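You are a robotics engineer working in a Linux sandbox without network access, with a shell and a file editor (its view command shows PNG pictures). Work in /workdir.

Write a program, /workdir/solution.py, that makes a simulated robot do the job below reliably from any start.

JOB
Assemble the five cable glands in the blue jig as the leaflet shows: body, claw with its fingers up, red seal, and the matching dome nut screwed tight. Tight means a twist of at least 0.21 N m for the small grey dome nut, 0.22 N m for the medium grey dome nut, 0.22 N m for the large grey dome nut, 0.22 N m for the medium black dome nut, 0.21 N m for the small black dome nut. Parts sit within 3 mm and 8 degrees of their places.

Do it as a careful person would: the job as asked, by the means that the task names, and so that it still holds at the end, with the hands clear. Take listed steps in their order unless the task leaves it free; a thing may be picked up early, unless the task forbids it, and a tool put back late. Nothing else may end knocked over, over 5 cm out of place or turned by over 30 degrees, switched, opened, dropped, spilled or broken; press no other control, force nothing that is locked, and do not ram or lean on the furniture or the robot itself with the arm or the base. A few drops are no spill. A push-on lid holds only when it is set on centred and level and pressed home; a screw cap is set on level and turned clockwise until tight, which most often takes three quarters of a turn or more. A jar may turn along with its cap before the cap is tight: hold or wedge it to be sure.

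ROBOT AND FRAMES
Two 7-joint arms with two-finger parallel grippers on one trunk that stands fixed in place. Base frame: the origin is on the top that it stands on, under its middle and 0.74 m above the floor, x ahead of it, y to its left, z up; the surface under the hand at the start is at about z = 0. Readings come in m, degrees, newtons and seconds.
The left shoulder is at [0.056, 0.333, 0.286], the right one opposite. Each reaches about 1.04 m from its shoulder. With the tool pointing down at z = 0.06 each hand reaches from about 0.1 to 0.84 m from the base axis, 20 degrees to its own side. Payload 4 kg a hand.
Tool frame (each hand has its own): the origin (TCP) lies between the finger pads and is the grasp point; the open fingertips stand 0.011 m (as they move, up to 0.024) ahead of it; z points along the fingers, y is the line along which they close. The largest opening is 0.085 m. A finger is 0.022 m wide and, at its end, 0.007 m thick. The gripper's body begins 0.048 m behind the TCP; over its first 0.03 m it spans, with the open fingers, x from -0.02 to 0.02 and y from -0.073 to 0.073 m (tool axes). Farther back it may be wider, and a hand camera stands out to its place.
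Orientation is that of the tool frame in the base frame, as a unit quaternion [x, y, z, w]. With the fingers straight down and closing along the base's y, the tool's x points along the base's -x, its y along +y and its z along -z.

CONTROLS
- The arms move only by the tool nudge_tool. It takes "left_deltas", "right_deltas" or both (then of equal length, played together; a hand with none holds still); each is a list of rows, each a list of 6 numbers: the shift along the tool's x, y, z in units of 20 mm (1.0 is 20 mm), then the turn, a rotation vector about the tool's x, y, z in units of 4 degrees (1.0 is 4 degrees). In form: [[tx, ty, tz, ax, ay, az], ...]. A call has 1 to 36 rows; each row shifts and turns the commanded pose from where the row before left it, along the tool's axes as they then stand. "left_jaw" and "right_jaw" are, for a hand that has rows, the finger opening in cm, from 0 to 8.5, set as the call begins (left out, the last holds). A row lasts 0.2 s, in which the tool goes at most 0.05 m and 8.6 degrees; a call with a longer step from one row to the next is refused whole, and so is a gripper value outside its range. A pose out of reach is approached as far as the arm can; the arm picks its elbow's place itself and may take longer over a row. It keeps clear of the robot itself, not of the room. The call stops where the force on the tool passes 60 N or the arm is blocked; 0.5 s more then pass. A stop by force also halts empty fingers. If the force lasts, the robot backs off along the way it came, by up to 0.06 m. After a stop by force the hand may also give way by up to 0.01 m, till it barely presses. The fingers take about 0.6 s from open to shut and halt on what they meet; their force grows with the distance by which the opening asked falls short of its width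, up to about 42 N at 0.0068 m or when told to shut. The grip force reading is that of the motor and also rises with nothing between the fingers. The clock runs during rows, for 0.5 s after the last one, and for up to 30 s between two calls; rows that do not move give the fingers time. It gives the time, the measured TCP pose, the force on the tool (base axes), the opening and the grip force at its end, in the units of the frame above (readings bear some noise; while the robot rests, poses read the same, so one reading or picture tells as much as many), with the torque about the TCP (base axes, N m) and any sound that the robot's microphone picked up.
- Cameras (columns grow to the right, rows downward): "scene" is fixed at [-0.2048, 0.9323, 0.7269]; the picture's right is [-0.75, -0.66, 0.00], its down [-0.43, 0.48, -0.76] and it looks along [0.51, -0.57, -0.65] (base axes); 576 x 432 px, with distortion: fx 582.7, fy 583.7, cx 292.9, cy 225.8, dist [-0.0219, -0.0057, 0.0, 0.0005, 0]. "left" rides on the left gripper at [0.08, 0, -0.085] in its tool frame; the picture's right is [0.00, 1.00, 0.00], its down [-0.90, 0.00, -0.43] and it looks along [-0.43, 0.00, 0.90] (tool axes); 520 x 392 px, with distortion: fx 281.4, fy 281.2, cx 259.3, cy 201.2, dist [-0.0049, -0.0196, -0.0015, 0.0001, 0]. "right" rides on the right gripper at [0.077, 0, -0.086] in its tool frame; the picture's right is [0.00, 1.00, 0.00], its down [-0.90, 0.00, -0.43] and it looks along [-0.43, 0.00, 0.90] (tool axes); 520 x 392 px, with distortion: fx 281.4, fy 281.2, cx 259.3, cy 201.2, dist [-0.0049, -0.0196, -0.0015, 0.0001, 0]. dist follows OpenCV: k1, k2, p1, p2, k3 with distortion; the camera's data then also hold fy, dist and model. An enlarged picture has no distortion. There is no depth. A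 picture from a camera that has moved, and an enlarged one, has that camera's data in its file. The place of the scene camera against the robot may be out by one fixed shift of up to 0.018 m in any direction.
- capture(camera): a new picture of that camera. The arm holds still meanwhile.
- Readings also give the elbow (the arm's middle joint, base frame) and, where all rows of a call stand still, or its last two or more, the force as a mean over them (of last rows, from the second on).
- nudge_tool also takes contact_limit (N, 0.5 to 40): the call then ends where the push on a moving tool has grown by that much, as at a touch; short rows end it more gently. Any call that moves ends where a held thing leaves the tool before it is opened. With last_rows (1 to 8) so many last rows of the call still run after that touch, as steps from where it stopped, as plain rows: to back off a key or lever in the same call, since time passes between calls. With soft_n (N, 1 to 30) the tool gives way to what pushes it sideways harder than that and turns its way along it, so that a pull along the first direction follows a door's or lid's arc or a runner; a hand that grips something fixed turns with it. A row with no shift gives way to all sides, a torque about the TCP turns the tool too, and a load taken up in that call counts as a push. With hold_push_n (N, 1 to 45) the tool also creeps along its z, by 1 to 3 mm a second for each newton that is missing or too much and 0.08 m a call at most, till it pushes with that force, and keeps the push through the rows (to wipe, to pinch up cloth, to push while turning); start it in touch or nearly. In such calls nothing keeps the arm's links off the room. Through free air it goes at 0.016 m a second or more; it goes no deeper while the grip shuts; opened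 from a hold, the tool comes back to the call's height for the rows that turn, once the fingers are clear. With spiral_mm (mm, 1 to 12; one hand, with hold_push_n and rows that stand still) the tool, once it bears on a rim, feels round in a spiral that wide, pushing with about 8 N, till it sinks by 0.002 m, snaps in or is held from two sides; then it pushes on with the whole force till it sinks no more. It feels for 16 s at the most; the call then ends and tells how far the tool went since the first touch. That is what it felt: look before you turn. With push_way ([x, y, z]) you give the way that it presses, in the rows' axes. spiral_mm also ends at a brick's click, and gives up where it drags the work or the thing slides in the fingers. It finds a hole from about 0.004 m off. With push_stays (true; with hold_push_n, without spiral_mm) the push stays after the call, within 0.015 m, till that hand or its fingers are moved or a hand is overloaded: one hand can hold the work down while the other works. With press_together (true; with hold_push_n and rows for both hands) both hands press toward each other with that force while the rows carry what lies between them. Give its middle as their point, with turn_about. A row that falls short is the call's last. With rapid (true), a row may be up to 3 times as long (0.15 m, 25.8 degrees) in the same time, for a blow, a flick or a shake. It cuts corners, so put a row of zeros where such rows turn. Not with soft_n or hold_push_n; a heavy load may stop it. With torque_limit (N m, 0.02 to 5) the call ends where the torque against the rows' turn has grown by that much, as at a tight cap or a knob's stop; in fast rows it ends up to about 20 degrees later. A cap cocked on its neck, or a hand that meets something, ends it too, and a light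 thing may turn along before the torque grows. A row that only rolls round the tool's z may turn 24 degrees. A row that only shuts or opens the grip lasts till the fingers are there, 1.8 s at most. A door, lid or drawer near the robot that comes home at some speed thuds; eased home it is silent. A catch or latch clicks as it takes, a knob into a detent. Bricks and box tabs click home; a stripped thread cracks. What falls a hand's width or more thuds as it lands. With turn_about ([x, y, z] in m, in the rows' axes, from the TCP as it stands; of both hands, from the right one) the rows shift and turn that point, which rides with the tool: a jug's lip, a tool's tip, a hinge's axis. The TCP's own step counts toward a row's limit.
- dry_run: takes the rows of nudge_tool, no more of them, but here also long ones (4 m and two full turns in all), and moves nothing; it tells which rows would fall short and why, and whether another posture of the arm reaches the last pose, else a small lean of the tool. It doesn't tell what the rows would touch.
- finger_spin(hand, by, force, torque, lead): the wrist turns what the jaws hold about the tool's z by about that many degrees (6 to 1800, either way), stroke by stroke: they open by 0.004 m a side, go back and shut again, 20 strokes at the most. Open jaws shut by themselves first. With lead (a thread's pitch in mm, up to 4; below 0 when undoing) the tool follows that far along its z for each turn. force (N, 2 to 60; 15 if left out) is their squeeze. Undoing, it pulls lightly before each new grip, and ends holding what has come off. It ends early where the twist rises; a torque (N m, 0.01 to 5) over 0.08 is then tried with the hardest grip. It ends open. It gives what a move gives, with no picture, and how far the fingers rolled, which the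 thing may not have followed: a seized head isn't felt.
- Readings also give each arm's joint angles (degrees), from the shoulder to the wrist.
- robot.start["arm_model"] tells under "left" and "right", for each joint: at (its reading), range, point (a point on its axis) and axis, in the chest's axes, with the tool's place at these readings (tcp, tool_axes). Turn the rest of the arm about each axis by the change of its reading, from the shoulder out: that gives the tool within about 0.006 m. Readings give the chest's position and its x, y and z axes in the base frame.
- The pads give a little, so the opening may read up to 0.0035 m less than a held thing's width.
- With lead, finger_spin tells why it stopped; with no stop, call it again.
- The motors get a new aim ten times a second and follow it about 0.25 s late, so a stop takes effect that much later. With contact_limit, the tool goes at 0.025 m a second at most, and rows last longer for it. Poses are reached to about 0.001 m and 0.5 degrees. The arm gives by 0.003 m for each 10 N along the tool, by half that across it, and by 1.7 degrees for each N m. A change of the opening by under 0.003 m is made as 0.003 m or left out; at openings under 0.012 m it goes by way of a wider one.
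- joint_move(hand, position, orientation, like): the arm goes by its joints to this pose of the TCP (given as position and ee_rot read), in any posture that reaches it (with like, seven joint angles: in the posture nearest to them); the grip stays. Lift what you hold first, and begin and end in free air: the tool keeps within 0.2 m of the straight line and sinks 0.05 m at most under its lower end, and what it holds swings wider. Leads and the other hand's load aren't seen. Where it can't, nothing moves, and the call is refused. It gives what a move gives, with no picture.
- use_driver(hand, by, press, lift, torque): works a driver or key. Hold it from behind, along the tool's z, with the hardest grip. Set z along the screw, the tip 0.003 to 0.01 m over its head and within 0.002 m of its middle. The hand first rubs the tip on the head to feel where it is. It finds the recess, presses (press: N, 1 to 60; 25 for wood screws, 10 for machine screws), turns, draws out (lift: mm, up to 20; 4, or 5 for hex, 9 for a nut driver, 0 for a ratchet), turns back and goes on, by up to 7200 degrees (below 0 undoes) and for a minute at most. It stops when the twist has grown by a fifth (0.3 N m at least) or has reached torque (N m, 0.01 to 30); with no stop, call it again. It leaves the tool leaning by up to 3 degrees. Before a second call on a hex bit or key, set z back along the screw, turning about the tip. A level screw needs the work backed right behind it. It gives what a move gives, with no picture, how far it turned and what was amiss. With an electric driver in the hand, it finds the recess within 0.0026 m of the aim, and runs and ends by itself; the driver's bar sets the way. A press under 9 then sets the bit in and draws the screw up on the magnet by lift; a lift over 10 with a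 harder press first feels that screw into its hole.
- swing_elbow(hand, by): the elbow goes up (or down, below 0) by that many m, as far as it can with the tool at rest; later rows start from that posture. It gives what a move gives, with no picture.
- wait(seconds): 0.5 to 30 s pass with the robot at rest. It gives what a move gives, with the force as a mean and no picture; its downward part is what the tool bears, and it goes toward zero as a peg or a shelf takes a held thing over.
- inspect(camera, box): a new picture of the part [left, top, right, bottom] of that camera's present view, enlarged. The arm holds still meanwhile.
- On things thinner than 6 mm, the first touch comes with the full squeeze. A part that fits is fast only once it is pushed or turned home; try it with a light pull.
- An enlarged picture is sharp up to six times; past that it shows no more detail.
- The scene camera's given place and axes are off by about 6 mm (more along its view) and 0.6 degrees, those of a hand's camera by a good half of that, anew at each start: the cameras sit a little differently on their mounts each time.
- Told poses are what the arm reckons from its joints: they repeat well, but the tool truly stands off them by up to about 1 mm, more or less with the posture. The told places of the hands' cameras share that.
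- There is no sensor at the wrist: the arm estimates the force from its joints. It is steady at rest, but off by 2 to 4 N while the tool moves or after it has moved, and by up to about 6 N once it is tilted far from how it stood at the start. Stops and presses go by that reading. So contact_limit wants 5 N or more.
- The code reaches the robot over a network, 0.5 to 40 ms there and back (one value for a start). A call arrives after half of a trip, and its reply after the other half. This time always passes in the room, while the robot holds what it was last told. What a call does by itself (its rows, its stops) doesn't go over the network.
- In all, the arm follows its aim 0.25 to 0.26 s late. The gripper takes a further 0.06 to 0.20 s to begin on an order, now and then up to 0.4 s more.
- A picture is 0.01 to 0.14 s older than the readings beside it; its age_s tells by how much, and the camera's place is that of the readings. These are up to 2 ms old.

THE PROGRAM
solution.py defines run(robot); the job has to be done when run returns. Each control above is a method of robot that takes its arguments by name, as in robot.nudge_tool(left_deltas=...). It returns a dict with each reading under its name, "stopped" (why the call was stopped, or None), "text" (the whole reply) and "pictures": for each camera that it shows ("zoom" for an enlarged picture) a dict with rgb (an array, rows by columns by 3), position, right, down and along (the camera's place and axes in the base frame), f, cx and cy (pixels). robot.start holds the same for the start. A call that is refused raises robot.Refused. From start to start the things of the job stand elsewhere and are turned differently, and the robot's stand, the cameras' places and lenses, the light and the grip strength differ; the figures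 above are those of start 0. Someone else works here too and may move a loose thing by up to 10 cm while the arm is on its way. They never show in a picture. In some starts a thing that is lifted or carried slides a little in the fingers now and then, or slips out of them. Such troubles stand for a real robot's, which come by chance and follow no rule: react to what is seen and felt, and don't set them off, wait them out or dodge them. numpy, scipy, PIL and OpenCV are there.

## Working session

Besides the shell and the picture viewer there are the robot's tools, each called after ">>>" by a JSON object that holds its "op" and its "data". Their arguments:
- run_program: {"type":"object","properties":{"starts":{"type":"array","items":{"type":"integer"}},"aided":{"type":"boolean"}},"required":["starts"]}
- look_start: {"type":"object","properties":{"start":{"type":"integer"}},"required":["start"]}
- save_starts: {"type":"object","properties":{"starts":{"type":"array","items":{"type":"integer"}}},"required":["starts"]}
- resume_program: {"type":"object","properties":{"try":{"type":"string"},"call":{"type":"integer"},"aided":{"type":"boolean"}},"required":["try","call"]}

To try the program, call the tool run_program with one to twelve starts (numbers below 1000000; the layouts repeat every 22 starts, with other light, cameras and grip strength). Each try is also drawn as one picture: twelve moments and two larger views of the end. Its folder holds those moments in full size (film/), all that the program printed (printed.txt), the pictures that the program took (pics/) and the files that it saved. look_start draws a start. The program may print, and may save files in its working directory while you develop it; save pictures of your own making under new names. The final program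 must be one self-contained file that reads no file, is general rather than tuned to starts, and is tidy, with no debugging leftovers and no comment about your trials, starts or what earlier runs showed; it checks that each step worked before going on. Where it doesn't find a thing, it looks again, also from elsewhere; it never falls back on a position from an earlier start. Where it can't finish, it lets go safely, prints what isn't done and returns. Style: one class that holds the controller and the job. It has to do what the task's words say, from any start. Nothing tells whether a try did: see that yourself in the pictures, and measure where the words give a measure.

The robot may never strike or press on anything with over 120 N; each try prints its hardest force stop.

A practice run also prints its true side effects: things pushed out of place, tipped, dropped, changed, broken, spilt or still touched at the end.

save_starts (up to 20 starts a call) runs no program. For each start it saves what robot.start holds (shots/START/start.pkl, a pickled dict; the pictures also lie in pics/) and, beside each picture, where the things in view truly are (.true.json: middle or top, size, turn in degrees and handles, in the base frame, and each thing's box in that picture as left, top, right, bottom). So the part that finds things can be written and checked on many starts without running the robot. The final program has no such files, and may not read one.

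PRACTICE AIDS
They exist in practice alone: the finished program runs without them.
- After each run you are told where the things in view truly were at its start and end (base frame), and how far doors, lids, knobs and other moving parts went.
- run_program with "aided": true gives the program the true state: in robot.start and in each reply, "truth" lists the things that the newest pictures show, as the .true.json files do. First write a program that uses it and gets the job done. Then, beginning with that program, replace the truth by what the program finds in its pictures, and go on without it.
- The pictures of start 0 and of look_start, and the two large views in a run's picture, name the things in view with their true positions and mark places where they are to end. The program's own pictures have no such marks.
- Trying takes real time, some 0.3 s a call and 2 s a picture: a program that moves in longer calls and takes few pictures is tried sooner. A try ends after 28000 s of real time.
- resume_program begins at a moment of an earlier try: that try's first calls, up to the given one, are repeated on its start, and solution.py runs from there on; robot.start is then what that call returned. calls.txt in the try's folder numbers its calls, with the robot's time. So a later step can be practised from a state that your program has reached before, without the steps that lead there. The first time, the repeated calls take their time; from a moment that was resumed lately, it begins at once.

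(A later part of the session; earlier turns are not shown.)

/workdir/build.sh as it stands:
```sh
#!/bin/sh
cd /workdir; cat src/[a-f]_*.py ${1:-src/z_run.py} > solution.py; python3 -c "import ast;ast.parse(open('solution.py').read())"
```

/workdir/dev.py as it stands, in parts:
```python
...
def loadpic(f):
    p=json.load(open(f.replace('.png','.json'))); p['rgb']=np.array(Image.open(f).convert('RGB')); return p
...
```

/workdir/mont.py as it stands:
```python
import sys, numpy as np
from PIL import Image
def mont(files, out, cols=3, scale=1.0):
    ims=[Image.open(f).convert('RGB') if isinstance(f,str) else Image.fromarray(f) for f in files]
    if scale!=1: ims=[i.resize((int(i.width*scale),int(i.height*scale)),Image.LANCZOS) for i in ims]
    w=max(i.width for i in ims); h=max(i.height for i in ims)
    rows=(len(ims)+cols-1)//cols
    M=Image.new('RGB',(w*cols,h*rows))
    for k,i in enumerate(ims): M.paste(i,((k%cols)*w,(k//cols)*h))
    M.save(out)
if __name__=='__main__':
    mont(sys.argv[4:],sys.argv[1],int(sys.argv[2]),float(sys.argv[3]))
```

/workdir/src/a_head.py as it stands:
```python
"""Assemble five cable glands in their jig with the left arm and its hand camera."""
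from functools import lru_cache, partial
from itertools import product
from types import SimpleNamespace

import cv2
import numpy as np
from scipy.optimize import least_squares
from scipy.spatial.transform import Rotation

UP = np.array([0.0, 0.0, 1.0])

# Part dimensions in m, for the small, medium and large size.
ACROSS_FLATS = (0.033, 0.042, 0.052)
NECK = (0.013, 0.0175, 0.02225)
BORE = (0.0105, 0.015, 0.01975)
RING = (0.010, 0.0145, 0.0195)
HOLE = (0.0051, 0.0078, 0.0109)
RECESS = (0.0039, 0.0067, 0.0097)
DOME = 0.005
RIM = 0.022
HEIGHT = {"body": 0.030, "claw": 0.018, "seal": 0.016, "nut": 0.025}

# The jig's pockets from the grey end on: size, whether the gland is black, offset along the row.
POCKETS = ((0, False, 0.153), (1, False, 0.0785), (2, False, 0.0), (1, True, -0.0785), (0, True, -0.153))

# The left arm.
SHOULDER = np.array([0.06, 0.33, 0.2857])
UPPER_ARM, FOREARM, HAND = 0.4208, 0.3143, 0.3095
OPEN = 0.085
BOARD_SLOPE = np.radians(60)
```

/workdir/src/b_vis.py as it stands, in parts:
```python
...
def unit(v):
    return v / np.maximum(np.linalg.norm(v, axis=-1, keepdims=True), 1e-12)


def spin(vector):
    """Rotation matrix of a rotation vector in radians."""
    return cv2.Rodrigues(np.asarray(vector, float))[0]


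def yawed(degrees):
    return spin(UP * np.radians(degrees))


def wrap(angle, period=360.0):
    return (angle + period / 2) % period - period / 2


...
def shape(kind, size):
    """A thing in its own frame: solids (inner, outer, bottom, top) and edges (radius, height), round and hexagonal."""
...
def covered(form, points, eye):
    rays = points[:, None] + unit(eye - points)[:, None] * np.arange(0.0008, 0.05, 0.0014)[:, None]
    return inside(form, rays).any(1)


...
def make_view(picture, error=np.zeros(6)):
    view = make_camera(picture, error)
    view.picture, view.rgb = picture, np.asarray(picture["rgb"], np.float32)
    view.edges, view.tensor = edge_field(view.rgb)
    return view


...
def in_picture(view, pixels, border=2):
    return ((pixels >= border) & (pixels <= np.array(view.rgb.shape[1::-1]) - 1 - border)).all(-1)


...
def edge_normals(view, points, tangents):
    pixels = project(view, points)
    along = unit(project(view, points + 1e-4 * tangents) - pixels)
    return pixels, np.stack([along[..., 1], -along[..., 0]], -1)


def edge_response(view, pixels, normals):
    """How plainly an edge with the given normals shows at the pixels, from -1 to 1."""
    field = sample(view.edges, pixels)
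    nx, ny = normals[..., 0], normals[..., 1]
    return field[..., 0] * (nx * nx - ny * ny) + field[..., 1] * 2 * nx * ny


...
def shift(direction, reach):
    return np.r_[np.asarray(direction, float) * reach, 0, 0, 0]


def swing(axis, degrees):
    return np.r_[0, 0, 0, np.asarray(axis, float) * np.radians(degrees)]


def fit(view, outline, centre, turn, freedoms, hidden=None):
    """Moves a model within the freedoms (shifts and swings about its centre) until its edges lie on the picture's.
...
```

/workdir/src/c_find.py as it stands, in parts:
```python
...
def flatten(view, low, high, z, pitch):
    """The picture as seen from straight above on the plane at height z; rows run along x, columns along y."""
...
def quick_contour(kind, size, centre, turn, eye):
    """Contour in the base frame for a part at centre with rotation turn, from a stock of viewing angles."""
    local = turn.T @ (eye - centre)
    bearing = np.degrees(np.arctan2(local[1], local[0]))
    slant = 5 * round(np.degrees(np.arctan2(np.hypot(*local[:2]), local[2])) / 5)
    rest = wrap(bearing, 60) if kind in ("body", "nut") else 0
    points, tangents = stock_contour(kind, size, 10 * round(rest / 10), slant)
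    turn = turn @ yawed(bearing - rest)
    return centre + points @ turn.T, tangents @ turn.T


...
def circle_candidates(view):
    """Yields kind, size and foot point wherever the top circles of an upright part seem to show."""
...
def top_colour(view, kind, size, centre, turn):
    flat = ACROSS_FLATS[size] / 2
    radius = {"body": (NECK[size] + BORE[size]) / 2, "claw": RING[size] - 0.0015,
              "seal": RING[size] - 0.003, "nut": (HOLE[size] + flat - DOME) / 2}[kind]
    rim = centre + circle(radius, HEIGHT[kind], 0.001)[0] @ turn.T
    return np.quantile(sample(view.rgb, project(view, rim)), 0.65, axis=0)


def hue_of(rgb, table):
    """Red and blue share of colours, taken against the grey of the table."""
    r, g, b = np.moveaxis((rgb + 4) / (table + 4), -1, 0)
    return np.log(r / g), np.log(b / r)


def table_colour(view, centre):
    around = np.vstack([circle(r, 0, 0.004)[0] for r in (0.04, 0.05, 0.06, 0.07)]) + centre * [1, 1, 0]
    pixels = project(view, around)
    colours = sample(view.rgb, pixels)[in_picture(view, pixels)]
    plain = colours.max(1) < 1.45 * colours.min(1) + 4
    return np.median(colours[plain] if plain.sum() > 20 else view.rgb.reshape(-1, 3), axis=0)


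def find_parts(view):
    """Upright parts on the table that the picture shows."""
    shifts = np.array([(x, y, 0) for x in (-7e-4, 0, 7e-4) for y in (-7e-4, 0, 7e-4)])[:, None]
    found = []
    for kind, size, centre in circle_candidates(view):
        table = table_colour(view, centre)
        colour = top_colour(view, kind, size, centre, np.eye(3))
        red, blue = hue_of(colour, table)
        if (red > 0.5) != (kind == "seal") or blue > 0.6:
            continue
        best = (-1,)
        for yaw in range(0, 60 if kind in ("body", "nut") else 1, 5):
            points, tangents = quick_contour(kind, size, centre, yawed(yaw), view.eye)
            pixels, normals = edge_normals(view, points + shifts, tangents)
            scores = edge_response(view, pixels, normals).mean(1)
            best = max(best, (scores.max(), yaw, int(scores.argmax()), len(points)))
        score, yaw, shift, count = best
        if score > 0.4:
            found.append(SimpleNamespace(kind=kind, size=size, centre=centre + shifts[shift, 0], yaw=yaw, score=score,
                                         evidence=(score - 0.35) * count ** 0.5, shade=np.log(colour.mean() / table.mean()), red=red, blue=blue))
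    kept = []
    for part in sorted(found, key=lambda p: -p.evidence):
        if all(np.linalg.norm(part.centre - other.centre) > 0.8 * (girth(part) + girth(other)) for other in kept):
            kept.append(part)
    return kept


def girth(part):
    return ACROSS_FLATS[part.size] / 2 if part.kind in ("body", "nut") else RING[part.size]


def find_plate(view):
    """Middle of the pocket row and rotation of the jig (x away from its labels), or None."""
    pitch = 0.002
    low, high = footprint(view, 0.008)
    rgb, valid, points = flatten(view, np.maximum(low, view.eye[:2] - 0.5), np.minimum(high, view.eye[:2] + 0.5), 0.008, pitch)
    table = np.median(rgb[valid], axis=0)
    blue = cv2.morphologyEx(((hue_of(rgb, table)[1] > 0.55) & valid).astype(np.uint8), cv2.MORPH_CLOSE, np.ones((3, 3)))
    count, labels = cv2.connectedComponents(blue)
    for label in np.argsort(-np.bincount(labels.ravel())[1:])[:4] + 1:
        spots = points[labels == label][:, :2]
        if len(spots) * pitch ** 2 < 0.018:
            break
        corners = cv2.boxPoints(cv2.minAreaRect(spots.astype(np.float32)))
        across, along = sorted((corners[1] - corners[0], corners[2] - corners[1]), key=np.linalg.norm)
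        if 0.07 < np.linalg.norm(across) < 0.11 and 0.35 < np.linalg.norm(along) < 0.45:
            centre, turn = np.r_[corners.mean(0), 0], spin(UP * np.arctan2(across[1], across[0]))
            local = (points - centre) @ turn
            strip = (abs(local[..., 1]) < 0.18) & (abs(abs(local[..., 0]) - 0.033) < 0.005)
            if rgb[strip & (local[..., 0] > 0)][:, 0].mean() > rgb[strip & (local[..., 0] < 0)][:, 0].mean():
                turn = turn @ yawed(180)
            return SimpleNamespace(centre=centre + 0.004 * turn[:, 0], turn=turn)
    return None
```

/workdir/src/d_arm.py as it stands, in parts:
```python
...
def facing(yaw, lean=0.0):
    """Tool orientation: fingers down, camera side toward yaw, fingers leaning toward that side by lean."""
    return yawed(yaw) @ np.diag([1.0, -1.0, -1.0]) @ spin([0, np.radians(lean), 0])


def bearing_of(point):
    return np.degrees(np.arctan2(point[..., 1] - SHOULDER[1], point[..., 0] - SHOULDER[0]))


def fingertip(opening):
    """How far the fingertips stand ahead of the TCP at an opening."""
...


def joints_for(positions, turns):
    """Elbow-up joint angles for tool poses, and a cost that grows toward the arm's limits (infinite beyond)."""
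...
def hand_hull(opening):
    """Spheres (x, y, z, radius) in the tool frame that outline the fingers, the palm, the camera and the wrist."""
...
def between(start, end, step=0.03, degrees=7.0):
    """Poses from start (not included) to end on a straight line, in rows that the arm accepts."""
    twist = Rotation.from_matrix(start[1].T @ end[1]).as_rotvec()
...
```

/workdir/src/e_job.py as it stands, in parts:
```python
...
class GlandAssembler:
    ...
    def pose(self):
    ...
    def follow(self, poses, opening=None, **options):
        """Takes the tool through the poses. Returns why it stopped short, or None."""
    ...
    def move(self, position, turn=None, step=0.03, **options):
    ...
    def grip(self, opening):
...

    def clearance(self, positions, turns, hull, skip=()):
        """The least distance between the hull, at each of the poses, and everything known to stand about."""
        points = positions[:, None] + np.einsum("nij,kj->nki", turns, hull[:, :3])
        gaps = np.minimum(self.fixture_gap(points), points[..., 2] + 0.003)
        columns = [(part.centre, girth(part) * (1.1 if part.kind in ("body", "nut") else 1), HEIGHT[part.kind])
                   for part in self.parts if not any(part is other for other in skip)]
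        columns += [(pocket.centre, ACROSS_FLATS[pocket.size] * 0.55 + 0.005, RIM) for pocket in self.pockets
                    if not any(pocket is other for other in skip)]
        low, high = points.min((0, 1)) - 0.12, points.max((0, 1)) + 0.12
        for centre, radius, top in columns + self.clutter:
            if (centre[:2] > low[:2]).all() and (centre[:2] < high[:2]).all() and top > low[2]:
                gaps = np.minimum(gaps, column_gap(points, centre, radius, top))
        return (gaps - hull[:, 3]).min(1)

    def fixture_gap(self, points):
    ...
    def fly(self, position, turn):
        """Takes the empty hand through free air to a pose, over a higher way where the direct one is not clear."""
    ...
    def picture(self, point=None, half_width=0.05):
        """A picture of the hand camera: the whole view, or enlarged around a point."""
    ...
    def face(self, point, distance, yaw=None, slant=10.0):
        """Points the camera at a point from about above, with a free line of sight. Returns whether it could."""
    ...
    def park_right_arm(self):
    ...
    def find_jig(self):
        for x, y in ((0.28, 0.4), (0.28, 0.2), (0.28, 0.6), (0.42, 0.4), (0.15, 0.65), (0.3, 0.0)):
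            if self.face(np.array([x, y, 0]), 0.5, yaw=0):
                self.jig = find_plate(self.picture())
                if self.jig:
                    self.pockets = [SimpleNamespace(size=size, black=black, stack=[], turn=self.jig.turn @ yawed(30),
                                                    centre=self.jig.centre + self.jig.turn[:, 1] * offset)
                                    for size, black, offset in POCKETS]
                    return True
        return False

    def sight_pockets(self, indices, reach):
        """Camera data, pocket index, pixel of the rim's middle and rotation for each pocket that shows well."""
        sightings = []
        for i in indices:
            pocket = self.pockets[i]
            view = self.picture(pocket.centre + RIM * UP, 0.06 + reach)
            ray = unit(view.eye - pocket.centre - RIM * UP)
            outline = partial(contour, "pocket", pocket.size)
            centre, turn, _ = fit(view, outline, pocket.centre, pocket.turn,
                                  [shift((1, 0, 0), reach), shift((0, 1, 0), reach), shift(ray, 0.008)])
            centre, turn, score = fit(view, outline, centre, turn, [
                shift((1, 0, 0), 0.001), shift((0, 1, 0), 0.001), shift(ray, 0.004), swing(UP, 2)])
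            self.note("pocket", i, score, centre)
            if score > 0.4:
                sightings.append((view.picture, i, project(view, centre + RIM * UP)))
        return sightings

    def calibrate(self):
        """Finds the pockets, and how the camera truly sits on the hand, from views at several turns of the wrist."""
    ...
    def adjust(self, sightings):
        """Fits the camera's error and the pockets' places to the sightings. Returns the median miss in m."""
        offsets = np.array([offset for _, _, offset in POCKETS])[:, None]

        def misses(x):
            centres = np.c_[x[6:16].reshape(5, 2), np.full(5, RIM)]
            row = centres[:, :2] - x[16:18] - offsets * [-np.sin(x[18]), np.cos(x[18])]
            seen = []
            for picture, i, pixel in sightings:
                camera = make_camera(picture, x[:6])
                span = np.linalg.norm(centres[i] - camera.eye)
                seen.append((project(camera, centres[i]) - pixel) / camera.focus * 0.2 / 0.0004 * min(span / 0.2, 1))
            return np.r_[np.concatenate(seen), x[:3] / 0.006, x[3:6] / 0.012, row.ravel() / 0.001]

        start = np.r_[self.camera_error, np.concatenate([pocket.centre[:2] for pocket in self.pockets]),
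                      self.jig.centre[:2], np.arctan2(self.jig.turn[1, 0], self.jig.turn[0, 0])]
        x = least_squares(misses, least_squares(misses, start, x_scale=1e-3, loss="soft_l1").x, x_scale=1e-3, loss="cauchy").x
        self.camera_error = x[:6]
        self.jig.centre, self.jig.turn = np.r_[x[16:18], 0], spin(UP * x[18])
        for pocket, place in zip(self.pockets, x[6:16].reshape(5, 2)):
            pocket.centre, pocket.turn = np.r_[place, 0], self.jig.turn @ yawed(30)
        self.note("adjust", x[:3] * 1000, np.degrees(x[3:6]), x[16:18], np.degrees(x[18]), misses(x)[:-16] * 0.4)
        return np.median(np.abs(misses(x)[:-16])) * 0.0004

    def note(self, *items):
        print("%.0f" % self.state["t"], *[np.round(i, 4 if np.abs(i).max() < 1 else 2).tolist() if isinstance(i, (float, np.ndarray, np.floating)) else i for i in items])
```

```bash
cd /workdir && python3 - <<'EOF'
p='src/a_head.py'; s=open(p).read()
s=s.replace('''
# The jig's pockets''','''
# Height of each part's foot in the jig (the nut's as it is set on), and the height at which it meets what takes it.
SEAT = {"body": 0.006, "claw": 0.026, "seal": 0.032, "nut": 0.033}
MOUTH = {"body": 0.014, "claw": 0.036, "seal": 0.044, "nut": 0.037}

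# How a part is gripped: height of the fingertips over its foot, squeeze, and height over its seat where it is let go.
TIP = {"body": 0.0185, "claw": 0.008, "seal": 0.0098, "nut": 0.004}
SQUEEZE = {"body": 0.006, "claw": 0.0045, "seal": 0.006, "nut": 0.008}
DROP = {"body": 0.001, "claw": 0.0035, "seal": 0.0035, "nut": 0.0}

# The nut's thread: pitch in m, turn from set on to tight in degrees, and the twist in N m at which turning ends.
PITCH, TRAVEL, TWIST = 0.0015, 1450, 0.45

# The jig's pockets''')
s=s.replace("BOARD_SLOPE = np.radians(60)\n","HOVER = 0.045\nTOUCH = 8\n\n# The boards that carry the leaflets.\nBOARD_SLOPE, BOARD_DEPTH, BOARD_HEIGHT = np.radians(60), 0.2, 0.27\n")
open(p,'w').write(s)

p='src/c_find.py'; s=open(p).read()
old=s[s.index("def find_parts(view):"):s.index("def find_plate(view):")]
new='''def find_parts(view):
    """Upright parts on the table that the picture shows in full."""
    shifts = np.array([(x, y, 0) for x in (-7e-4, 0, 7e-4) for y in (-7e-4, 0, 7e-4)])[:, None]
    found = []
    for kind, size, centre in circle_candidates(view):
        table = table_colour(view, centre)
        colour = top_colour(view, kind, size, centre, np.eye(3))
        red, blue = hue_of(colour, table)
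        shade = np.log((colour.mean() + 1) / (table.mean() + 1))
        if (red > 0.5) != (kind == "seal") or blue > 0.6 or kind == "claw" and (shade < 0.3 or blue > -0.04):
            continue
        best = (-1,)
        for yaw in range(0, 60 if kind in HEXAGONAL else 1, 5):
            points, tangents = quick_contour(kind, size, centre, yawed(yaw), view.eye)
            pixels, normals = edge_normals(view, points + shifts, tangents)
            scores = edge_response(view, pixels, normals).mean(1)
            best = max(best, (scores.max(), yaw, int(scores.argmax()), len(points), in_picture(view, pixels).all()))
        score, yaw, nudge, count, whole = best
        if score > 0.4:
            found.append(SimpleNamespace(
                kind=kind, size=size, black=kind in HEXAGONAL and shade < 0, centre=centre + shifts[nudge, 0],
                turn=yawed(yaw), score=score, evidence=(score - 0.35) * count ** 0.5, whole=whole,
                distance=np.linalg.norm(view.eye - centre)))
    kept = []
    for part in sorted(found, key=lambda p: -p.evidence):
        if not any(overlap(part, other) for other in kept):
            kept.append(part)
    return [part for part in kept if part.whole]


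def girth(part):
    return ACROSS_FLATS[part.size] / 2 if part.kind in HEXAGONAL else RING[part.size]


def overlap(part, other):
    return np.linalg.norm((part.centre - other.centre)[:2]) < 0.8 * (girth(part) + girth(other))


def without(things, *gone):
    return [thing for thing in things if not any(thing is other for other in gone)]


def find_furniture(views, jig, parts):
    """Big bright things round the jig: leaflet boards as boxes in the jig's frame, and the rest as columns."""
    pitch, seen, bright = 0.003, 0, 0
    for view in views:
        rgb, valid, points = flatten(view, jig.centre - 0.8, jig.centre + 0.8, 0, pitch)
        local = (points - jig.centre) @ jig.turn
        near = valid & (abs(local[..., 0]) < 0.17) & (abs(local[..., 1]) < 0.3)
        if near.sum() > 2000:
            seen, bright = seen + valid, bright + (valid & (rgb.mean(2) > 1.35 * np.median(rgb[near].mean(1))))
    mask = bright > 0.6 * seen
    for part in parts:
        mask &= np.linalg.norm(points - part.centre, axis=-1) > girth(part) + 0.012
    count, labels = cv2.connectedComponents(cv2.morphologyEx(mask.astype(np.uint8), cv2.MORPH_CLOSE, np.ones((4, 4))))
    boards, clutter = [], []
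    for label in np.flatnonzero(np.bincount(labels.ravel()) * pitch ** 2 > 0.003)[1:]:
        x, y = local[labels == label][:, :2].T
        front = np.quantile(x, 0.003)
        edge = y[x < front + 0.01]
        middle, radius = cv2.minEnclosingCircle(points[labels == label][:, :2].astype(np.float32))
        if front > 0.06 and np.ptp(edge) > max(0.1, 0.8 * np.ptp(y[x < front + 0.06])):
            boards.append((np.array([front - 0.003, edge.min() - 0.004, -1]),
                           np.array([front + BOARD_DEPTH, edge.max() + 0.004, BOARD_HEIGHT])))
        elif radius < 0.1:
            clutter.append((np.array(middle), radius, 0.03))
    return boards, clutter


'''
s=s.replace(old,new).replace('kind in ("body", "nut")','kind in HEXAGONAL')
open(p,'w').write(s)
p='src/a_head.py'; s=open(p).read()
s=s.replace('"nut": 0.025}\n','"nut": 0.025}\nHEXAGONAL = ("body", "nut")\n',1)
open(p,'w').write(s)
p='src/e_job.py'; s=open(p).read()
old=s[s.index("        columns = [(part.centre, girth"):s.index("        low, high = points.min((0, 1)) - 0.12")]
new='''        things = without(self.parts + [part for pocket in self.pockets for part in pocket.stack], *skip)
        columns = [(part.centre, girth(part) * (1.1 if part.kind in HEXAGONAL else 1), part.centre[2] + HEIGHT[part.kind])
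                   for part in things]
        columns += [(pocket.centre, ACROSS_FLATS[pocket.size] * 0.55 + 0.005, RIM) for pocket in self.pockets]
'''
s=s.replace(old,new)
s=s.replace("SimpleNamespace(size=size, black=black, stack=[], turn=self.jig.turn @ yawed(30),\n","SimpleNamespace(kind=\"pocket\", size=size, black=black, stack=[], turn=self.jig.turn @ yawed(30),\n")
s=s[:s.index("    def note(self")]
s=s.replace('''            self.note("pocket", i, score, centre)\n''','').replace(', misses(x)[:-16] * 0.4)',')')
open(p,'w').write(s)
EOF
cat >> src/d_arm.py <<'EOF'


def arc(start, end, pace):
    """Poses from start to end round the arm's base; with a pace over 1 the reach changes later than the heading."""
    ends, tilts = [], []
    for position, turn in (start, end):
        wrist = position - HAND * turn[:, 2]
        heading, yaw = bearing_of(wrist), yaw_of(turn)
        ends.append([heading, wrap(yaw - heading), np.linalg.norm((wrist - SHOULDER)[:2]), wrist[2]])
        tilts.append(yawed(-yaw) @ turn)
    ends, twist = np.array(ends), Rotation.from_matrix(tilts[0].T @ tilts[1]).as_rotvec()

    def pose_at(share):
        eased = share ** pace if pace >= 1 else 1 - (1 - share) ** (1 / pace)
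        heading, yaw, reach, height = ends[0] + (ends[1] - ends[0]) * [share, share, eased, share]
        turn = yawed(heading + yaw) @ tilts[0] @ spin(twist * share)
        return SHOULDER * [1, 1, 0] + yawed(heading)[:, 0] * reach + height * UP + HAND * turn[:, 2], turn

    shares = np.linspace(0, 1, 41)
    fine = [pose_at(share) for share in shares]
    rows = np.cumsum([0] + [max(np.linalg.norm(b[0] - a[0]) / 0.03, np.linalg.norm(b[1] - a[1]) / 0.17, 1e-6)
                            for a, b in zip(fine, fine[1:])])
    return [pose_at(share) for share in np.interp(np.linspace(0, rows[-1], int(rows[-1]) + 2)[1:], rows, shares)]


def yaw_of(turn):
    return np.degrees(np.arctan2(turn[0, 1], -turn[1, 1]))


def grip_width(part):
    return 2 * (NECK[part.size] if part.kind == "body" else girth(part))


def grasp_of(part, yaw, lean):
    """An upright part's foot and rotation in the tool frame when it is gripped with the tool at yaw and lean."""
    turn, slope = facing(yaw, lean), abs(np.sin(np.radians(lean)))
    corner = max(0.0, 0.011 - 0.0025 / max(slope, 0.01))
    height = TIP[part.kind] + (0.011 - corner) * slope
    touch = np.array([-np.sign(lean) * corner, 0, fingertip(grip_width(part))])
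    return touch - turn.T @ UP * height, turn.T @ part.turn


def tool_pose(grasp, centre, turn):
    """The tool pose that puts a part, held in a grasp, at centre with rotation turn."""
    tool = turn @ grasp[1].T
    return centre - tool @ grasp[0], tool


def stacked(poses):
    return tuple(np.array(column) for column in zip(*poses))
EOF
cat > src/f_job.py <<'EOF'
    def notice(self, view):
        """Enters the loose parts that a picture shows among the known parts, and returns them."""
        found = []
        for part in find_parts(view):
            top = part.centre + HEIGHT[part.kind] * UP
            sight = top + unit(view.eye - top) * np.linspace(0, 0.25, 26)[:, None]
            over_jig = (abs((sight[:4] - self.jig.centre) @ self.jig.turn) < [0.03, 0.2, 1]).all(1).any()
            if over_jig or self.fixture_gap(sight).min() < 0 or self.in_clutter(part):
                continue
            rivals = [other for other in self.parts if overlap(part, other)]
            if all(part.evidence / part.distance > 0.9 * other.evidence / other.distance for other in rivals):
                self.parts = without(self.parts, *rivals) + [part]
                found.append(part)
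        return found

    def in_clutter(self, part):
        return any(np.linalg.norm(part.centre[:2] - centre) < 0.8 * radius for centre, radius, _ in self.clutter)

    def survey(self, turn=0):
        """Looks over the whole work place for parts, boards and other things; turn varies the points of view."""
        views = []
        for row, ys in zip((0.19, 0, -0.21), ((0.21, -0.02, -0.26), (-0.26, -0.02, 0.21), (0.21, -0.02, -0.26))):
            for y in ys:
                point = self.jig.centre + self.jig.turn @ (np.array([row, y, 0]) + 0.05 * np.sign(turn) * yawed(turn)[0])
                outward = (point - SHOULDER) * [1, 1, 0]
                point = point + unit(outward) * max(0.12 - np.linalg.norm(outward), 0)
                if self.face(point, 0.4, yaw=bearing_of(point) + wrap(turn, 180)):
                    self.notice(self.picture(point, 0.19))
                    if not turn:
                        views.append(self.picture())
        if views:
            self.boards, self.clutter = find_furniture(views, self.jig, self.parts)
            self.parts = [part for part in self.parts if not self.in_clutter(part)
                          and self.fixture_gap(part.centre[None] + HEIGHT[part.kind] * UP)[0] > 0]
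        self.note("survey", " ".join(f"{p.kind}{p.size}{'b' * p.black}({p.centre[0]:.3f},{p.centre[1]:.3f}):{p.score:.2f}" for p in sorted(self.parts, key=lambda p: (p.kind, p.size))))
        self.note("furniture", np.array(self.boards), [(c.round(3), round(r, 3)) for c, r, _ in self.clutter])

    def search_around(self, point):
        for turn in (-50, 50):
            if self.face(point * [1, 1, 0], 0.36, yaw=bearing_of(point) + turn):
                self.notice(self.picture(point * [1, 1, 0], 0.18))

    def locate(self, kind, pocket):
        """A loose part of the kind for the pocket, freshly seen from close by, or None."""
        def suits(part):
            return (part.kind, part.size, part.black) == (kind, pocket.size, pocket.black and kind in HEXAGONAL)

        for turn in (None, 70, 200, 320):
            if turn:
                self.survey(turn)
            for _ in range(6):
                likely = max(filter(suits, self.parts), key=lambda part: part.score, default=None)
                if likely is None:
                    break
                near = self.face(likely.centre + 0.01 * UP, 0.21)
                self.parts = without(self.parts, likely)
                seen = self.notice(self.picture(likely.centre, 0.1)) if near else []
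                self.note("look", kind, pocket.size, likely.centre[:2], " ".join(f"{p.kind}{p.size}{'b' * p.black}:{p.score:.2f}" for p in seen))
                for part in seen:
                    if suits(part) and part.score > 0.5:
                        return part
                self.search_around(likely.centre)
        return None

    def screen(self, view, things):
        """A test of which points the fingers or the things hide in a view."""
        position, turn = self.pose()
        width = self.state["left_grip_width"]

        def hidden(points):
            local, eye = (points - position) @ turn, (view.eye - position) @ turn
            rays = local[:, None] + (eye - local)[:, None] * np.linspace(0.01, 0.8, 40)[:, None]
            gone = ((abs(rays[..., 0]) < 0.012) & (abs(rays[..., 1]) > width / 2 + 0.0005)
                    & (rays[..., 2] < fingertip(width) + 0.001)).any(1)
            for thing in things:
                gone |= covered(shape(thing.kind, thing.size), (points - thing.centre) @ thing.turn,
                                (view.eye - thing.centre) @ thing.turn)
            return gone
        return hidden

    def view_of(self, thing, margin=0.016):
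        return self.picture(thing.centre + 0.015 * thing.turn[:, 2], 1.35 * (girth(thing) + margin))

    def measure(self, view, thing, freedoms, others=()):
        return fit(view, partial(contour, thing.kind, thing.size), thing.centre, thing.turn, freedoms,
                   self.screen(view, without(others, thing)))

    def refine(self, thing, reach, others=(), view=None):
        """Corrects the place of an upright thing by a picture. Returns how well it shows."""
        freedoms = [shift((1, 0, 0), reach), shift((0, 1, 0), reach)] + [swing(UP, 6)] * (thing.kind in HEXAGONAL)
        centre, turn, score = self.measure(view or self.view_of(thing), thing, freedoms, others)
        self.note("  refine", thing.kind, "score %.2f" % score, (centre - thing.centre)[:2] * 1000, "yaw %.1f" % np.degrees(Rotation.from_matrix(turn @ thing.turn.T).as_rotvec()[2]))
        if score > 0.35:
            thing.centre, thing.turn = centre, turn
        return score

    # ---- picking and placing

    def strain(self, poses, opening, skip=(), rises=(0, 0.02, HOVER)):
        """How awkward each tool pose is, with the way down to it; infinite where the hand can't go."""
        positions, turns = stacked(poses)
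        cost = joints_for(positions, turns)[1]
        hull = hand_hull(opening)
        for rise in rises:
            free = np.isfinite(cost)
            if free.any():
                gap = self.clearance(positions[free] + rise * UP, turns[free], hull, skip)
                cost[free] += np.where(gap > 0.0015, np.maximum(1 - gap / 0.008, 0) ** 2 * 2, np.inf)
        return cost

    def plan_seat(self, part, grasp, target):
        """Cost and rotation of the best way to put a part, held in a grasp, on a target."""
        step = 60 if part.kind == "body" and target.stack is not None else 15
        turns = [target.turn @ yawed(angle) for angle in range(0, 360, step)]
        foot = target.centre + (0 if target.stack is None else SEAT[part.kind] + DROP[part.kind]) * UP
        poses = [tool_pose(grasp, foot, turn) for turn in turns]
        cost = self.strain(poses, grip_width(part) + 0.01, [part] + (target.stack or []))
        cost += abs(joints_for(*stacked(poses))[0][:, 6]) / 300
        return cost.min(), turns[int(cost.argmin())]

    def plan_grasp(self, part, pocket):
        """The best grasp, the opening to come with, and whether that grasp also serves to fit the part; or None."""
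        flat = np.degrees(np.arctan2(part.turn[1, 0], part.turn[0, 0])) + 90
        yaws = flat + np.arange(0, 360, 60 if part.kind == "nut" else 10)
        options = []
        for lean in (0, 12, -12, 20, -20, 30, -30, 38, -38, 45, -45):
            if options and min(option[0] for option in options) < (lean / 20) ** 2:
                break
            grasps = [grasp_of(part, yaw, lean) for yaw in yaws]
            poses = [tool_pose(grasp, part.centre, part.turn) for grasp in grasps]
            roll = abs(joints_for(*stacked(poses))[0][:, 6]) / 300
            for gap, penalty in ((0.014, 0), (0.01, 0.4), (0.006, 1.5)):
                cost = self.strain(poses, grip_width(part) + gap, [part]) + roll + penalty + (lean / 20) ** 2
                for i in np.argsort(cost)[:3]:
                    if np.isfinite(cost[i]):
                        onward = self.plan_seat(part, grasps[i], pocket)[0] if abs(lean) <= 20 else np.inf
                        options.append((cost[i] + min(onward, 8), grasps[i], grip_width(part) + gap, onward < 8, lean))
        best = min(options, key=lambda option: option[0], default=None)
        self.note("  plan", best and ("%.2f" % best[0], round(best[2] - grip_width(part), 3), best[3], best[4]))
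        return best and best[1:4]

    def lower(self, position, slow):
        """Goes down to a position, the last stretch slowly and watching for a touch. Returns the height left."""
        if self.aim[0][2] > position[2] + slow + 0.002:
            if self.move(position + slow * UP):
                return self.aim[0][2] - position[2]
        self.move(position, step=0.004, contact_limit=TOUCH)
        self.note("  lower", "left %.1f" % ((self.pose()[0][2] - position[2]) * 1000), (self.pose()[0] - position)[:2] * 1000, self.state["left_contact_force"], self.state["stopped"])
        return self.pose()[0][2] - position[2] if self.state["stopped"] else 0.0

    def rise(self, height=HOVER):
        return self.move(self.aim[0] + height * UP, step=0.02)

    def pick(self, part, grasp, opening):
        """Grips a part and notes how it sits in the hand. Returns whether it is held."""
        position, turn = tool_pose(grasp, part.centre, part.turn)
        if self.fly(position + HOVER * UP, turn):
            return False
        self.grip(opening)
        if self.refine(part, 0.004) < 0.4:
            return False
        position, turn = tool_pose(grasp, part.centre, part.turn)
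        self.move(position + (HEIGHT["body"] + 0.005 - TIP[part.kind]) * UP, turn)
        if self.lower(position, HOVER) > 0.002:
            self.rise()
            return False
        self.grip(grip_width(part) - SQUEEZE[part.kind])
        self.note("  grip", "%.1f" % ((self.state["left_grip_width"] - grip_width(part)) * 1000), self.state["left_gripper_force"])
        view = self.view_of(part)
        if abs(self.state["left_grip_width"] - grip_width(part) + 0.0005) > 0.0028 or self.refine(part, 0.003, view=view) < 0.3:
            self.grip(opening)
            self.rise()
            return False
        position, turn = self.pose()
        part.grasp = turn.T @ (part.centre - position), turn.T @ part.turn
        part.look = self.seen_in_hand(view, part)[0]
        self.parts, self.held = without(self.parts, part), part
        return True

    def seen_in_hand(self, view, part):
        """The grasp that a picture shows, and how well the part shows."""
        position, turn = self.pose()
        part.centre, part.turn = position + turn @ part.grasp[0], turn @ part.grasp[1]
        middle = TIP[part.kind] * part.turn[:, 2]
        pitch = swing(turn[:, 1], 12)
        pitch[:3] = -np.cross(pitch[3:], middle)
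        centre, rotation, score = self.measure(view, part, [shift(turn[:, 0], 0.005), shift(turn[:, 2], 0.006), pitch])
        return (turn.T @ (centre - position), turn.T @ rotation), score

    def check_held(self):
        """Looks whether the part has slid in the fingers and allows for that. Returns whether it is still there."""
        part = self.held
        position, turn = self.pose()
        part.centre, part.turn = position + turn @ part.grasp[0], turn @ part.grasp[1]
        if self.state["left_grip_width"] < grip_width(part) - SQUEEZE[part.kind] + 0.0008:
            return False
        look, score = self.seen_in_hand(self.view_of(part), part)
        slide, pitch = look[0] - part.look[0], look[1] @ part.look[1].T
        self.note("  held", "score %.2f" % score, slide * 1000, Rotation.from_matrix(pitch).as_rotvec(degrees=True), "w %.1f" % ((self.state["left_grip_width"] - grip_width(part)) * 1000))
        if np.linalg.norm(slide) > 0.001 or Rotation.from_matrix(pitch).magnitude() > np.radians(3):
            part.grasp, part.look = (part.grasp[0] + slide, pitch @ part.grasp[1]), look
        part.centre, part.turn = position + turn @ part.grasp[0], turn @ part.grasp[1]
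        return True

    def carry_height(self):
        return max([HEIGHT["body"]] + [part.centre[2] + HEIGHT[part.kind] for pocket in self.pockets for part in pocket.stack]) + 0.012

    def carry(self, position, turn):
        """Takes the held part to a pose, low over the other things. Returns why it stopped short, or None."""
        foot = self.aim[0] + self.aim[1] @ self.held.grasp[0]
        start = self.aim[0] + max(self.carry_height() - foot[2], 0) * UP
        hull = np.vstack([hand_hull(grip_width(self.held)), np.r_[self.held.grasp[0] + 0.03 * self.held.grasp[1][:, 2], 0.03]])
        ways = []
        for extra, pace in product((0, 0.04, 0.1, 0.2), (1, 0.3, 3)):
            way = arc((start + extra * UP, self.aim[1]), (position + extra * UP, turn), pace)
            gaps = self.clearance(*stacked(way), hull)
            ways.append((gaps.min() if np.isfinite(joints_for(*stacked(way))[1]).all() else -1, extra, way))
            if ways[-1][0] > min(0.008, gaps[-1] - 0.001):
                break
        _, extra, way = max(ways, key=lambda option: option[0])
        self.note("  carry", extra, len(ways), len(way), "gap %.3f" % _)
        return self.follow(between(self.aim, (start + extra * UP, self.aim[1]), 0.02) + way + between(way[-1], (position, turn)))

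    def release(self):
        part, self.held = self.held, None
        self.grip(grip_width(part) + 0.01)
        self.rise()
        return part

    def set_down(self):
        """Stands the held part on a free spot of the table from which it is easy to take again."""
        part = self.held
        xs, ys = np.meshgrid(np.arange(-0.24, 0.2, 0.02), np.arange(-0.3, 0.26, 0.02))
        spots = self.jig.centre + np.c_[xs.ravel(), ys.ravel(), 0 * xs.ravel()] @ self.jig.turn.T
        room = self.clearance(spots + 0.004 * UP, np.tile(np.eye(3), (len(spots), 1, 1)), np.zeros((1, 4)), table=False)
        reach = np.linalg.norm((spots - SHOULDER)[:, :2], axis=1)
        cost = np.linalg.norm(spots - self.aim[0], axis=1) + 10 * np.maximum(0.06 - room, 0) + 5 * np.maximum(0.26 - reach, 0)
        for centre in spots[np.argsort(cost)[:25]]:
            strain, rotation = self.plan_seat(part, part.grasp, SimpleNamespace(centre=centre, turn=np.eye(3), stack=None))
            if strain < 2:
                break
        self.note("  set down", centre, strain)
        position, turn = tool_pose(part.grasp, centre, rotation)
        if self.carry(position + self.carry_height() * UP, turn) and not self.check_held():
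            return self.lost()
        self.lower(position, 0.01)
        part.centre, part.turn = centre, rotation
        self.parts.append(self.release())
        return False

    def lost(self):
        """Looks for a part that has left the fingers."""
        part, self.held = self.held, None
        self.note("  LOST", self.aim[0], self.state["stopped"])
        self.grip(OPEN)
        self.search_around(self.aim[0] + self.aim[1] @ part.grasp[0])
        return False

    def insert(self, pocket):
        """Puts the held part in its place in the pocket and lets go. Returns whether it went in."""
        part = self.held
        support = {"body": pocket, "seal": pocket.stack and pocket.stack[-1]}.get(part.kind) or pocket.stack[0]
        for _ in range(4):
            strain, rotation = self.plan_seat(part, part.grasp, pocket)
            if not np.isfinite(strain):
                break
            position, turn = tool_pose(part.grasp, support.centre * [1, 1, 0] + self.carry_height() * UP, rotation)
            asides = [position - reach * unit(turn[:, 0] * [1, 1, 0]) for reach in (0.045, 0.03, 0.015, 0)]
            strains = self.strain([(aside, turn) for aside in asides], grip_width(part), rises=(0,))
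            trouble = self.carry(asides[int(np.argmin(strains + np.arange(4)))], turn)
            if not self.check_held():
                return self.lost()
            if trouble:
                continue
            self.refine(support, 0.002, [pocket, part] + pocket.stack)
            foot = support.centre * [1, 1, 0] + (SEAT[part.kind] + DROP[part.kind]) * UP
            position, turn = tool_pose(part.grasp, foot, rotation)
            self.move(position + (self.carry_height() - foot[2]) * UP, turn)
            left = self.lower(position, MOUTH[part.kind] - foot[2] + (0.013 if part.kind in HEXAGONAL else 0.003))
            if left < 0.002:
                part.centre, part.turn = foot - DROP[part.kind] * UP, rotation
                self.release()
                return self.check_seated(pocket, part, support)
        return self.set_down()

    def check_seated(self, pocket, part, support):
        view = self.view_of(part)
        others = [pocket] + pocket.stack
        c, r, s = self.measure(view, part, [shift((1, 0, 0), 0.004), shift((0, 1, 0), 0.004), swing((1, 0, 0), 10), swing((0, 1, 0), 10)], others)
        score = self.refine(part, 0.003, others, view)
        off = np.linalg.norm((part.centre - support.centre)[:2])
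        self.note("  seated", part.kind, part.size, "score %.2f off %.1f" % (score, off * 1000), "tilt", Rotation.from_matrix(r @ part.turn.T).as_rotvec(degrees=True), "%.2f" % s)
        pocket.stack.append(part)
        return True

    def install(self, kind, pocket):
        """Fetches a part and puts it in the pocket. Returns whether it sits there."""
        for _ in range(8):
            part = self.locate(kind, pocket)
            plan = part and self.plan_grasp(part, pocket)
            if not plan:
                return False
            grasp, opening, direct = plan
            if self.pick(part, grasp, opening) and (self.insert(pocket) if direct else self.set_down()):
                return True
        return False

    # ---- screwing

    def plan_stroke(self, pocket, nut):
        """Lean, starting yaw and sweep of the best clockwise stroke on the nut's flats, or None."""
        flat = np.degrees(np.arctan2(nut.turn[1, 0], nut.turn[0, 0])) + 90
        yaws = flat - np.arange(0, 360, 10)
        options = []
        for lean in (0, 12, -12, 18, -18, 24, -24):
            poses = [tool_pose(grasp_of(nut, yaw, lean), nut.centre * [1, 1, 0] + (SEAT["nut"] - 0.006) * UP, nut.turn)
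                     for yaw in yaws]
            cost = self.strain(poses, grip_width(nut) * 1.155 + 0.008, pocket.stack, rises=(0,))
            cost += abs(joints_for(*stacked(poses))[0][:, 6]) / 300
            for first, sweep in product(range(0, 36, 6), (60, 120, 180)):
                worst = np.roll(cost, -first)[:sweep // 10 + 1].max()
                options.append((worst + 300 / sweep + (lean / 15) ** 2, lean, yaws[first], sweep))
        best = min(options)
        self.note("  stroke", best)
        return best[1:] if np.isfinite(best[0]) else None

    def tighten(self, pocket):
        """Screws the nut down, stroke by stroke, until two strokes in a row end at the twist. Returns whether so."""
        nut = pocket.stack[-1]
        plan = self.plan_stroke(pocket, nut)
        if not plan:
            return False
        lean, first, sweep = plan
        clear = grip_width(nut) * 1.155 + 0.008
        grasp, turned, stops = grasp_of(nut, 0, lean), 0.0, 0
        grasp = grasp[0], facing(0, lean).T

        def pose_at(yaw):
            foot = nut.centre * [1, 1, 0] + (SEAT["nut"] - PITCH * min(turned, TRAVEL) / 360) * UP
            return tool_pose(grasp, foot, yawed(yaw))

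        def swept(start, end, step):
            count = int(abs(end - start) / (step if lean == 0 else min(step, 8)) + 0.999)
            return [pose_at(yaw) for yaw in np.linspace(start, end, count + 1)]

        position, turn = pose_at(first)
        self.grip(clear)
        self.fly(position + HOVER * UP, turn)
        self.lower(position, 0.025)
        start = first
        while stops < 2 and turned < 2 * TRAVEL:
            self.grip(grip_width(nut) - SQUEEZE["nut"])
            width = self.state["left_grip_width"] - grip_width(nut)
            options = {"hold_push_n": 5} if turned < 180 else {}
            step = 4 if stops else 8 if turned + sweep > TRAVEL - 180 or turned < 180 else 16
            stopped = self.follow(swept(start, first - sweep, step)[1:], torque_limit=TWIST, **options)
            end = first - sweep / 2 + wrap(yaw_of(self.pose()[1]) - first + sweep / 2)
            turned += start - end
            stops = stops + 1 if stopped else 0
            self.note("  turn", round(turned), "w %.1f" % (width * 1000), "z %.1f" % ((self.pose()[0] - pose_at(end)[0])[2] * 1000), (self.pose()[0] - pose_at(end)[0])[:2] * 1000, self.state["left_contact_force"], self.state["left_ft_torque"][2], np.round(self.state["left_joint angles"]).astype(int).tolist(), stopped and stopped[:40])
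            if options:
                self.aim = self.pose()
            self.grip(clear)
            start = end + 60 * ((first + 3 - end) // 60)
            if stops < 2:
                self.follow(swept(end, start, 22))
        self.rise()
        nut.centre[2], nut.turn = SEAT["nut"] - PITCH * TRAVEL / 360, yawed(end - 90)
        self.refine(nut, 0.004, [pocket] + pocket.stack)
        return stops == 2

    # ---- the whole job

    def assemble(self):
        self.park_right_arm()
        self.find_jig()
        self.calibrate()
        self.survey()
        for kind in HEIGHT:
            for pocket in sorted(self.pockets, key=lambda pocket: -pocket.size):
                if len(pocket.stack) == list(HEIGHT).index(kind):
                    done = self.install(kind, pocket) and (kind != "nut" or self.tighten(pocket))
                    self.note("DONE" if done else "FAILED", kind, pocket.size, pocket.black)
        self.rise(0.08)
EOF
python3 - <<'EOF'
p='/workdir/src/e_job.py'; s=open(p).read()
s=s.replace("def clearance(self, positions, turns, hull, skip=()):","def clearance(self, positions, turns, hull, skip=(), table=True):")
s=s.replace("gaps = np.minimum(self.fixture_gap(points), points[..., 2] + 0.003)","gaps = np.minimum(self.fixture_gap(points), points[..., 2] + 0.004 if table else np.inf)")
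open(p,'w').write(s)
p='/workdir/src/c_find.py'; s=open(p).read()
s=s.replace("return ACROSS_FLATS[part.size] / 2 if part.kind in HEXAGONAL else RING[part.size]","return RING[part.size] if part.kind in (\"claw\", \"seal\") else ACROSS_FLATS[part.size] / 2")
open(p,'w').write(s)
EOF
cat > exp.py <<'EOF'

    def note(self, *items):
        with open("log.txt", "a") as f:
            print("%.0f" % self.state["t"], *[np.round(i, 4 if i.size and np.abs(i).max() < 0.9 and i.size > 3 else 2 if i.size and np.abs(i).max() > 0.9 else 3).tolist() if isinstance(i, (np.ndarray, np.floating)) else i for i in items], file=f)


def run(robot):
    GlandAssembler(robot).assemble()
EOF
./build.sh exp.py
cat > e7.py <<'EOF'
from dev import *
import time
for s in (0,1,2,3,4,8,12,13,14,16,19,21):
    V=[make_view(loadpic(f)) for f in sorted(glob.glob(f'runs/016_start{s}/pics/*_left.png'))[1:]]
    jig=find_plate(V[0]); 
    if jig is None: print(s,'no jig'); continue
    parts=[]
    for f in sorted(glob.glob(f'runs/016_start{s}/pics/*_zoom.png')): parts+=find_parts(make_view(loadpic(f)))
    t=time.time(); b,c=find_furniture(V[1:],jig,parts)
    print(s,len(parts),jig.centre.round(3),[(l[0].round(3),l[1].round(3),h[1].round(3)) for l,h in b],[((x-jig.centre[:2]).round(3),round(r,3)) for x,r,_ in c],round(time.time()-t,1))
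EOF
python3 e7.py 2>&1 | sed 's/np.float64//g'
```

```text
Traceback (most recent call last):
  File "/workdir/e7.py", line 1, in <module>
    from dev import *
  File "/workdir/dev.py", line 4, in <module>
    for f in sorted(glob.glob('/workdir/src/[a-f]_*.py')): exec(compile(open(f).read(), f, 'exec'))
                                                                ~~~~~~~^^^^^^^^^^^^^^^^^^^^^^^^^^^
  File "/workdir/src/f_job.py", line 1
    def notice(self, view):
IndentationError: unexpected indent
```

```bash
cd /workdir && python3 - <<'EOF'
p='dev.py'; s=open(p).read()
s=s.replace("for f in sorted(glob.glob('/workdir/src/[a-f]_*.py')): exec(compile(open(f).read(), f, 'exec'))","open('/tmp/all_src.py','w').write(''.join(open(f).read() for f in sorted(glob.glob('/workdir/src/[a-f]_*.py')))); exec(compile(open('/tmp/all_src.py').read(), '/tmp/all_src.py', 'exec'))")
open(p,'w').write(s)
EOF
python3 e7.py 2>&1 | sed 's/np.float64//g'
```

```text
0 35 [0.302 0.402 0.   ] [((0.178), (-0.642), (-0.367)), ((0.214), (-0.204), (0.23)), ((0.328), (0.345), (0.47))] [(array([-0.378,  0.453]), 0.092), (array([-0.355,  0.311]), 0.05), (array([-0.167, -0.547]), 0.067), (array([-0.021, -0.601]), 0.082), (array([-0.013, -0.387]), 0.074), (array([ 0.303, -0.385]), 0.078), (array([ 0.457, -0.275]), 0.081)] 1.2
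1 30 [0.293 0.446 0.   ] [((0.178), (-0.639), (-0.4)), ((0.208), (-0.204), (0.23)), ((0.412), (-0.348), (-0.148))] [(array([-0.546,  0.259]), 0.084), (array([-0.371,  0.393]), 0.095)] 0.9
2 30 [0.293 0.497 0.   ] [((0.178), (-0.633), (-0.364)), ((0.205), (-0.207), (0.215)), ((0.412), (-0.348), (-0.163))] [(array([-0.604, -0.179]), 0.098), (array([-0.19 ,  0.347]), 0.08), (array([-0.051,  0.377]), 0.047)] 1.0
3 33 [0.29  0.291 0.   ] [((0.174), (-0.676), (-0.356)), ((0.212), (-0.19), (0.226)), ((0.336), (0.325), (0.513))] [(array([-0.551,  0.25 ]), 0.085), (array([-0.313,  0.328]), 0.07), (array([-0.149, -0.149]), 0.097), (array([-0.033, -0.576]), 0.078), (array([-0.005,  0.391]), 0.047), (array([0.082, 0.478]), 0.096)] 1.2
4 35 [0.29  0.399 0.   ] [((0.181), (-0.645), (-0.358)), ((0.217), (-0.198), (0.236))] [(array([-0.436, -0.495]), 0.097), (array([-0.177, -0.521]), 0.087), (array([-0.097,  0.398]), 0.1), (array([-0.024, -0.589]), 0.08), (array([-0.006, -0.38 ]), 0.078), (array([ 0.459, -0.267]), 0.079)] 1.2
8 29 [0.292 0.303 0.   ] [((0.179), (-0.674), (-0.366)), ((0.21), (-0.206), (0.21)), ((0.334), (0.321), (0.5))] [(array([-0.146, -0.107]), 0.09), (array([-0.025, -0.584]), 0.075), (array([0.091, 0.511]), 0.075)] 1.1
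12 29 [0.288 0.302 0.   ] [((0.184), (-0.675), (-0.358)), ((0.217), (-0.207), (0.209)), ((0.331), (0.324), (0.509))] [(array([-0.557,  0.234]), 0.089), (array([-0.131,  0.199]), 0.076), (array([-0.024, -0.578]), 0.075)] 1.2
13 32 [0.238 0.443 0.   ] [((0.214), (-0.201), (0.212))] [] 1.1
14 33 [0.291 0.498 0.   ] [((0.178), (-0.639), (-0.37)), ((0.208), (-0.15), (0.269))] [(array([-0.604, -0.169]), 0.097), (array([-0.377,  0.379]), 0.094), (array([-0.018, -0.332]), 0.089)] 1.1
16 28 [0.291 0.294 0.   ] [((0.178), (-0.672), (-0.355)), ((0.208), (-0.204), (0.215)), ((0.331), (0.327), (0.512))] [(array([-0.555,  0.244]), 0.088), (array([-0.316,  0.32 ]), 0.062), (array([-0.14 , -0.133]), 0.085), (array([-0.028, -0.579]), 0.075), (array([0.101, 0.505]), 0.084)] 1.0
19 31 [0.296 0.497 0.   ] [((0.178), (-0.639), (-0.382)), ((0.208), (-0.21), (0.215)), ((0.415), (-0.351), (-0.169))] [(array([-0.647, -0.195]), 0.063), (array([-0.143, -0.294]), 0.061), (array([-0.025, -0.594]), 0.081)] 1.0
21 27 [0.287 0.493 0.   ] [((0.181), (-0.639), (-0.391)), ((0.322), (0.33), (0.443))] [] 0.8
```

```bash
cd /workdir && cat > e8.py <<'EOF'
from dev import *
ims=[]
for s in (1,3,14,21):
    V=[make_view(loadpic(f)) for f in sorted(glob.glob(f'runs/016_start{s}/pics/*_left.png'))[1:]]
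    jig=find_plate(V[0]); L=[];C=[]
    for view in V[1:]:
        rgb, valid, points = flatten(view, jig.centre - 0.7, jig.centre + 0.7, 0, 0.003)
        local = (points - jig.centre) @ jig.turn
        near = valid & (abs(local[..., 0]) < 0.17) & (abs(local[..., 1]) < 0.3)
        if near.sum()>2000:
            C.append(np.where(valid[...,None],rgb/np.median(rgb[near],axis=0),np.nan))
    M=np.nan_to_num(np.nanmedian(C,axis=0))
    ims.append(np.clip(M[::-1,::-1]*100,0,255).astype('u1'))
    ims.append(np.clip(np.nan_to_num(np.nanmin(C,axis=0))[::-1,::-1]*100,0,255).astype('u1'))
mont(ims,'/tmp/m.png',4)
EOF
python3 e8.py 2>/dev/null
```

```text
(no output)
```

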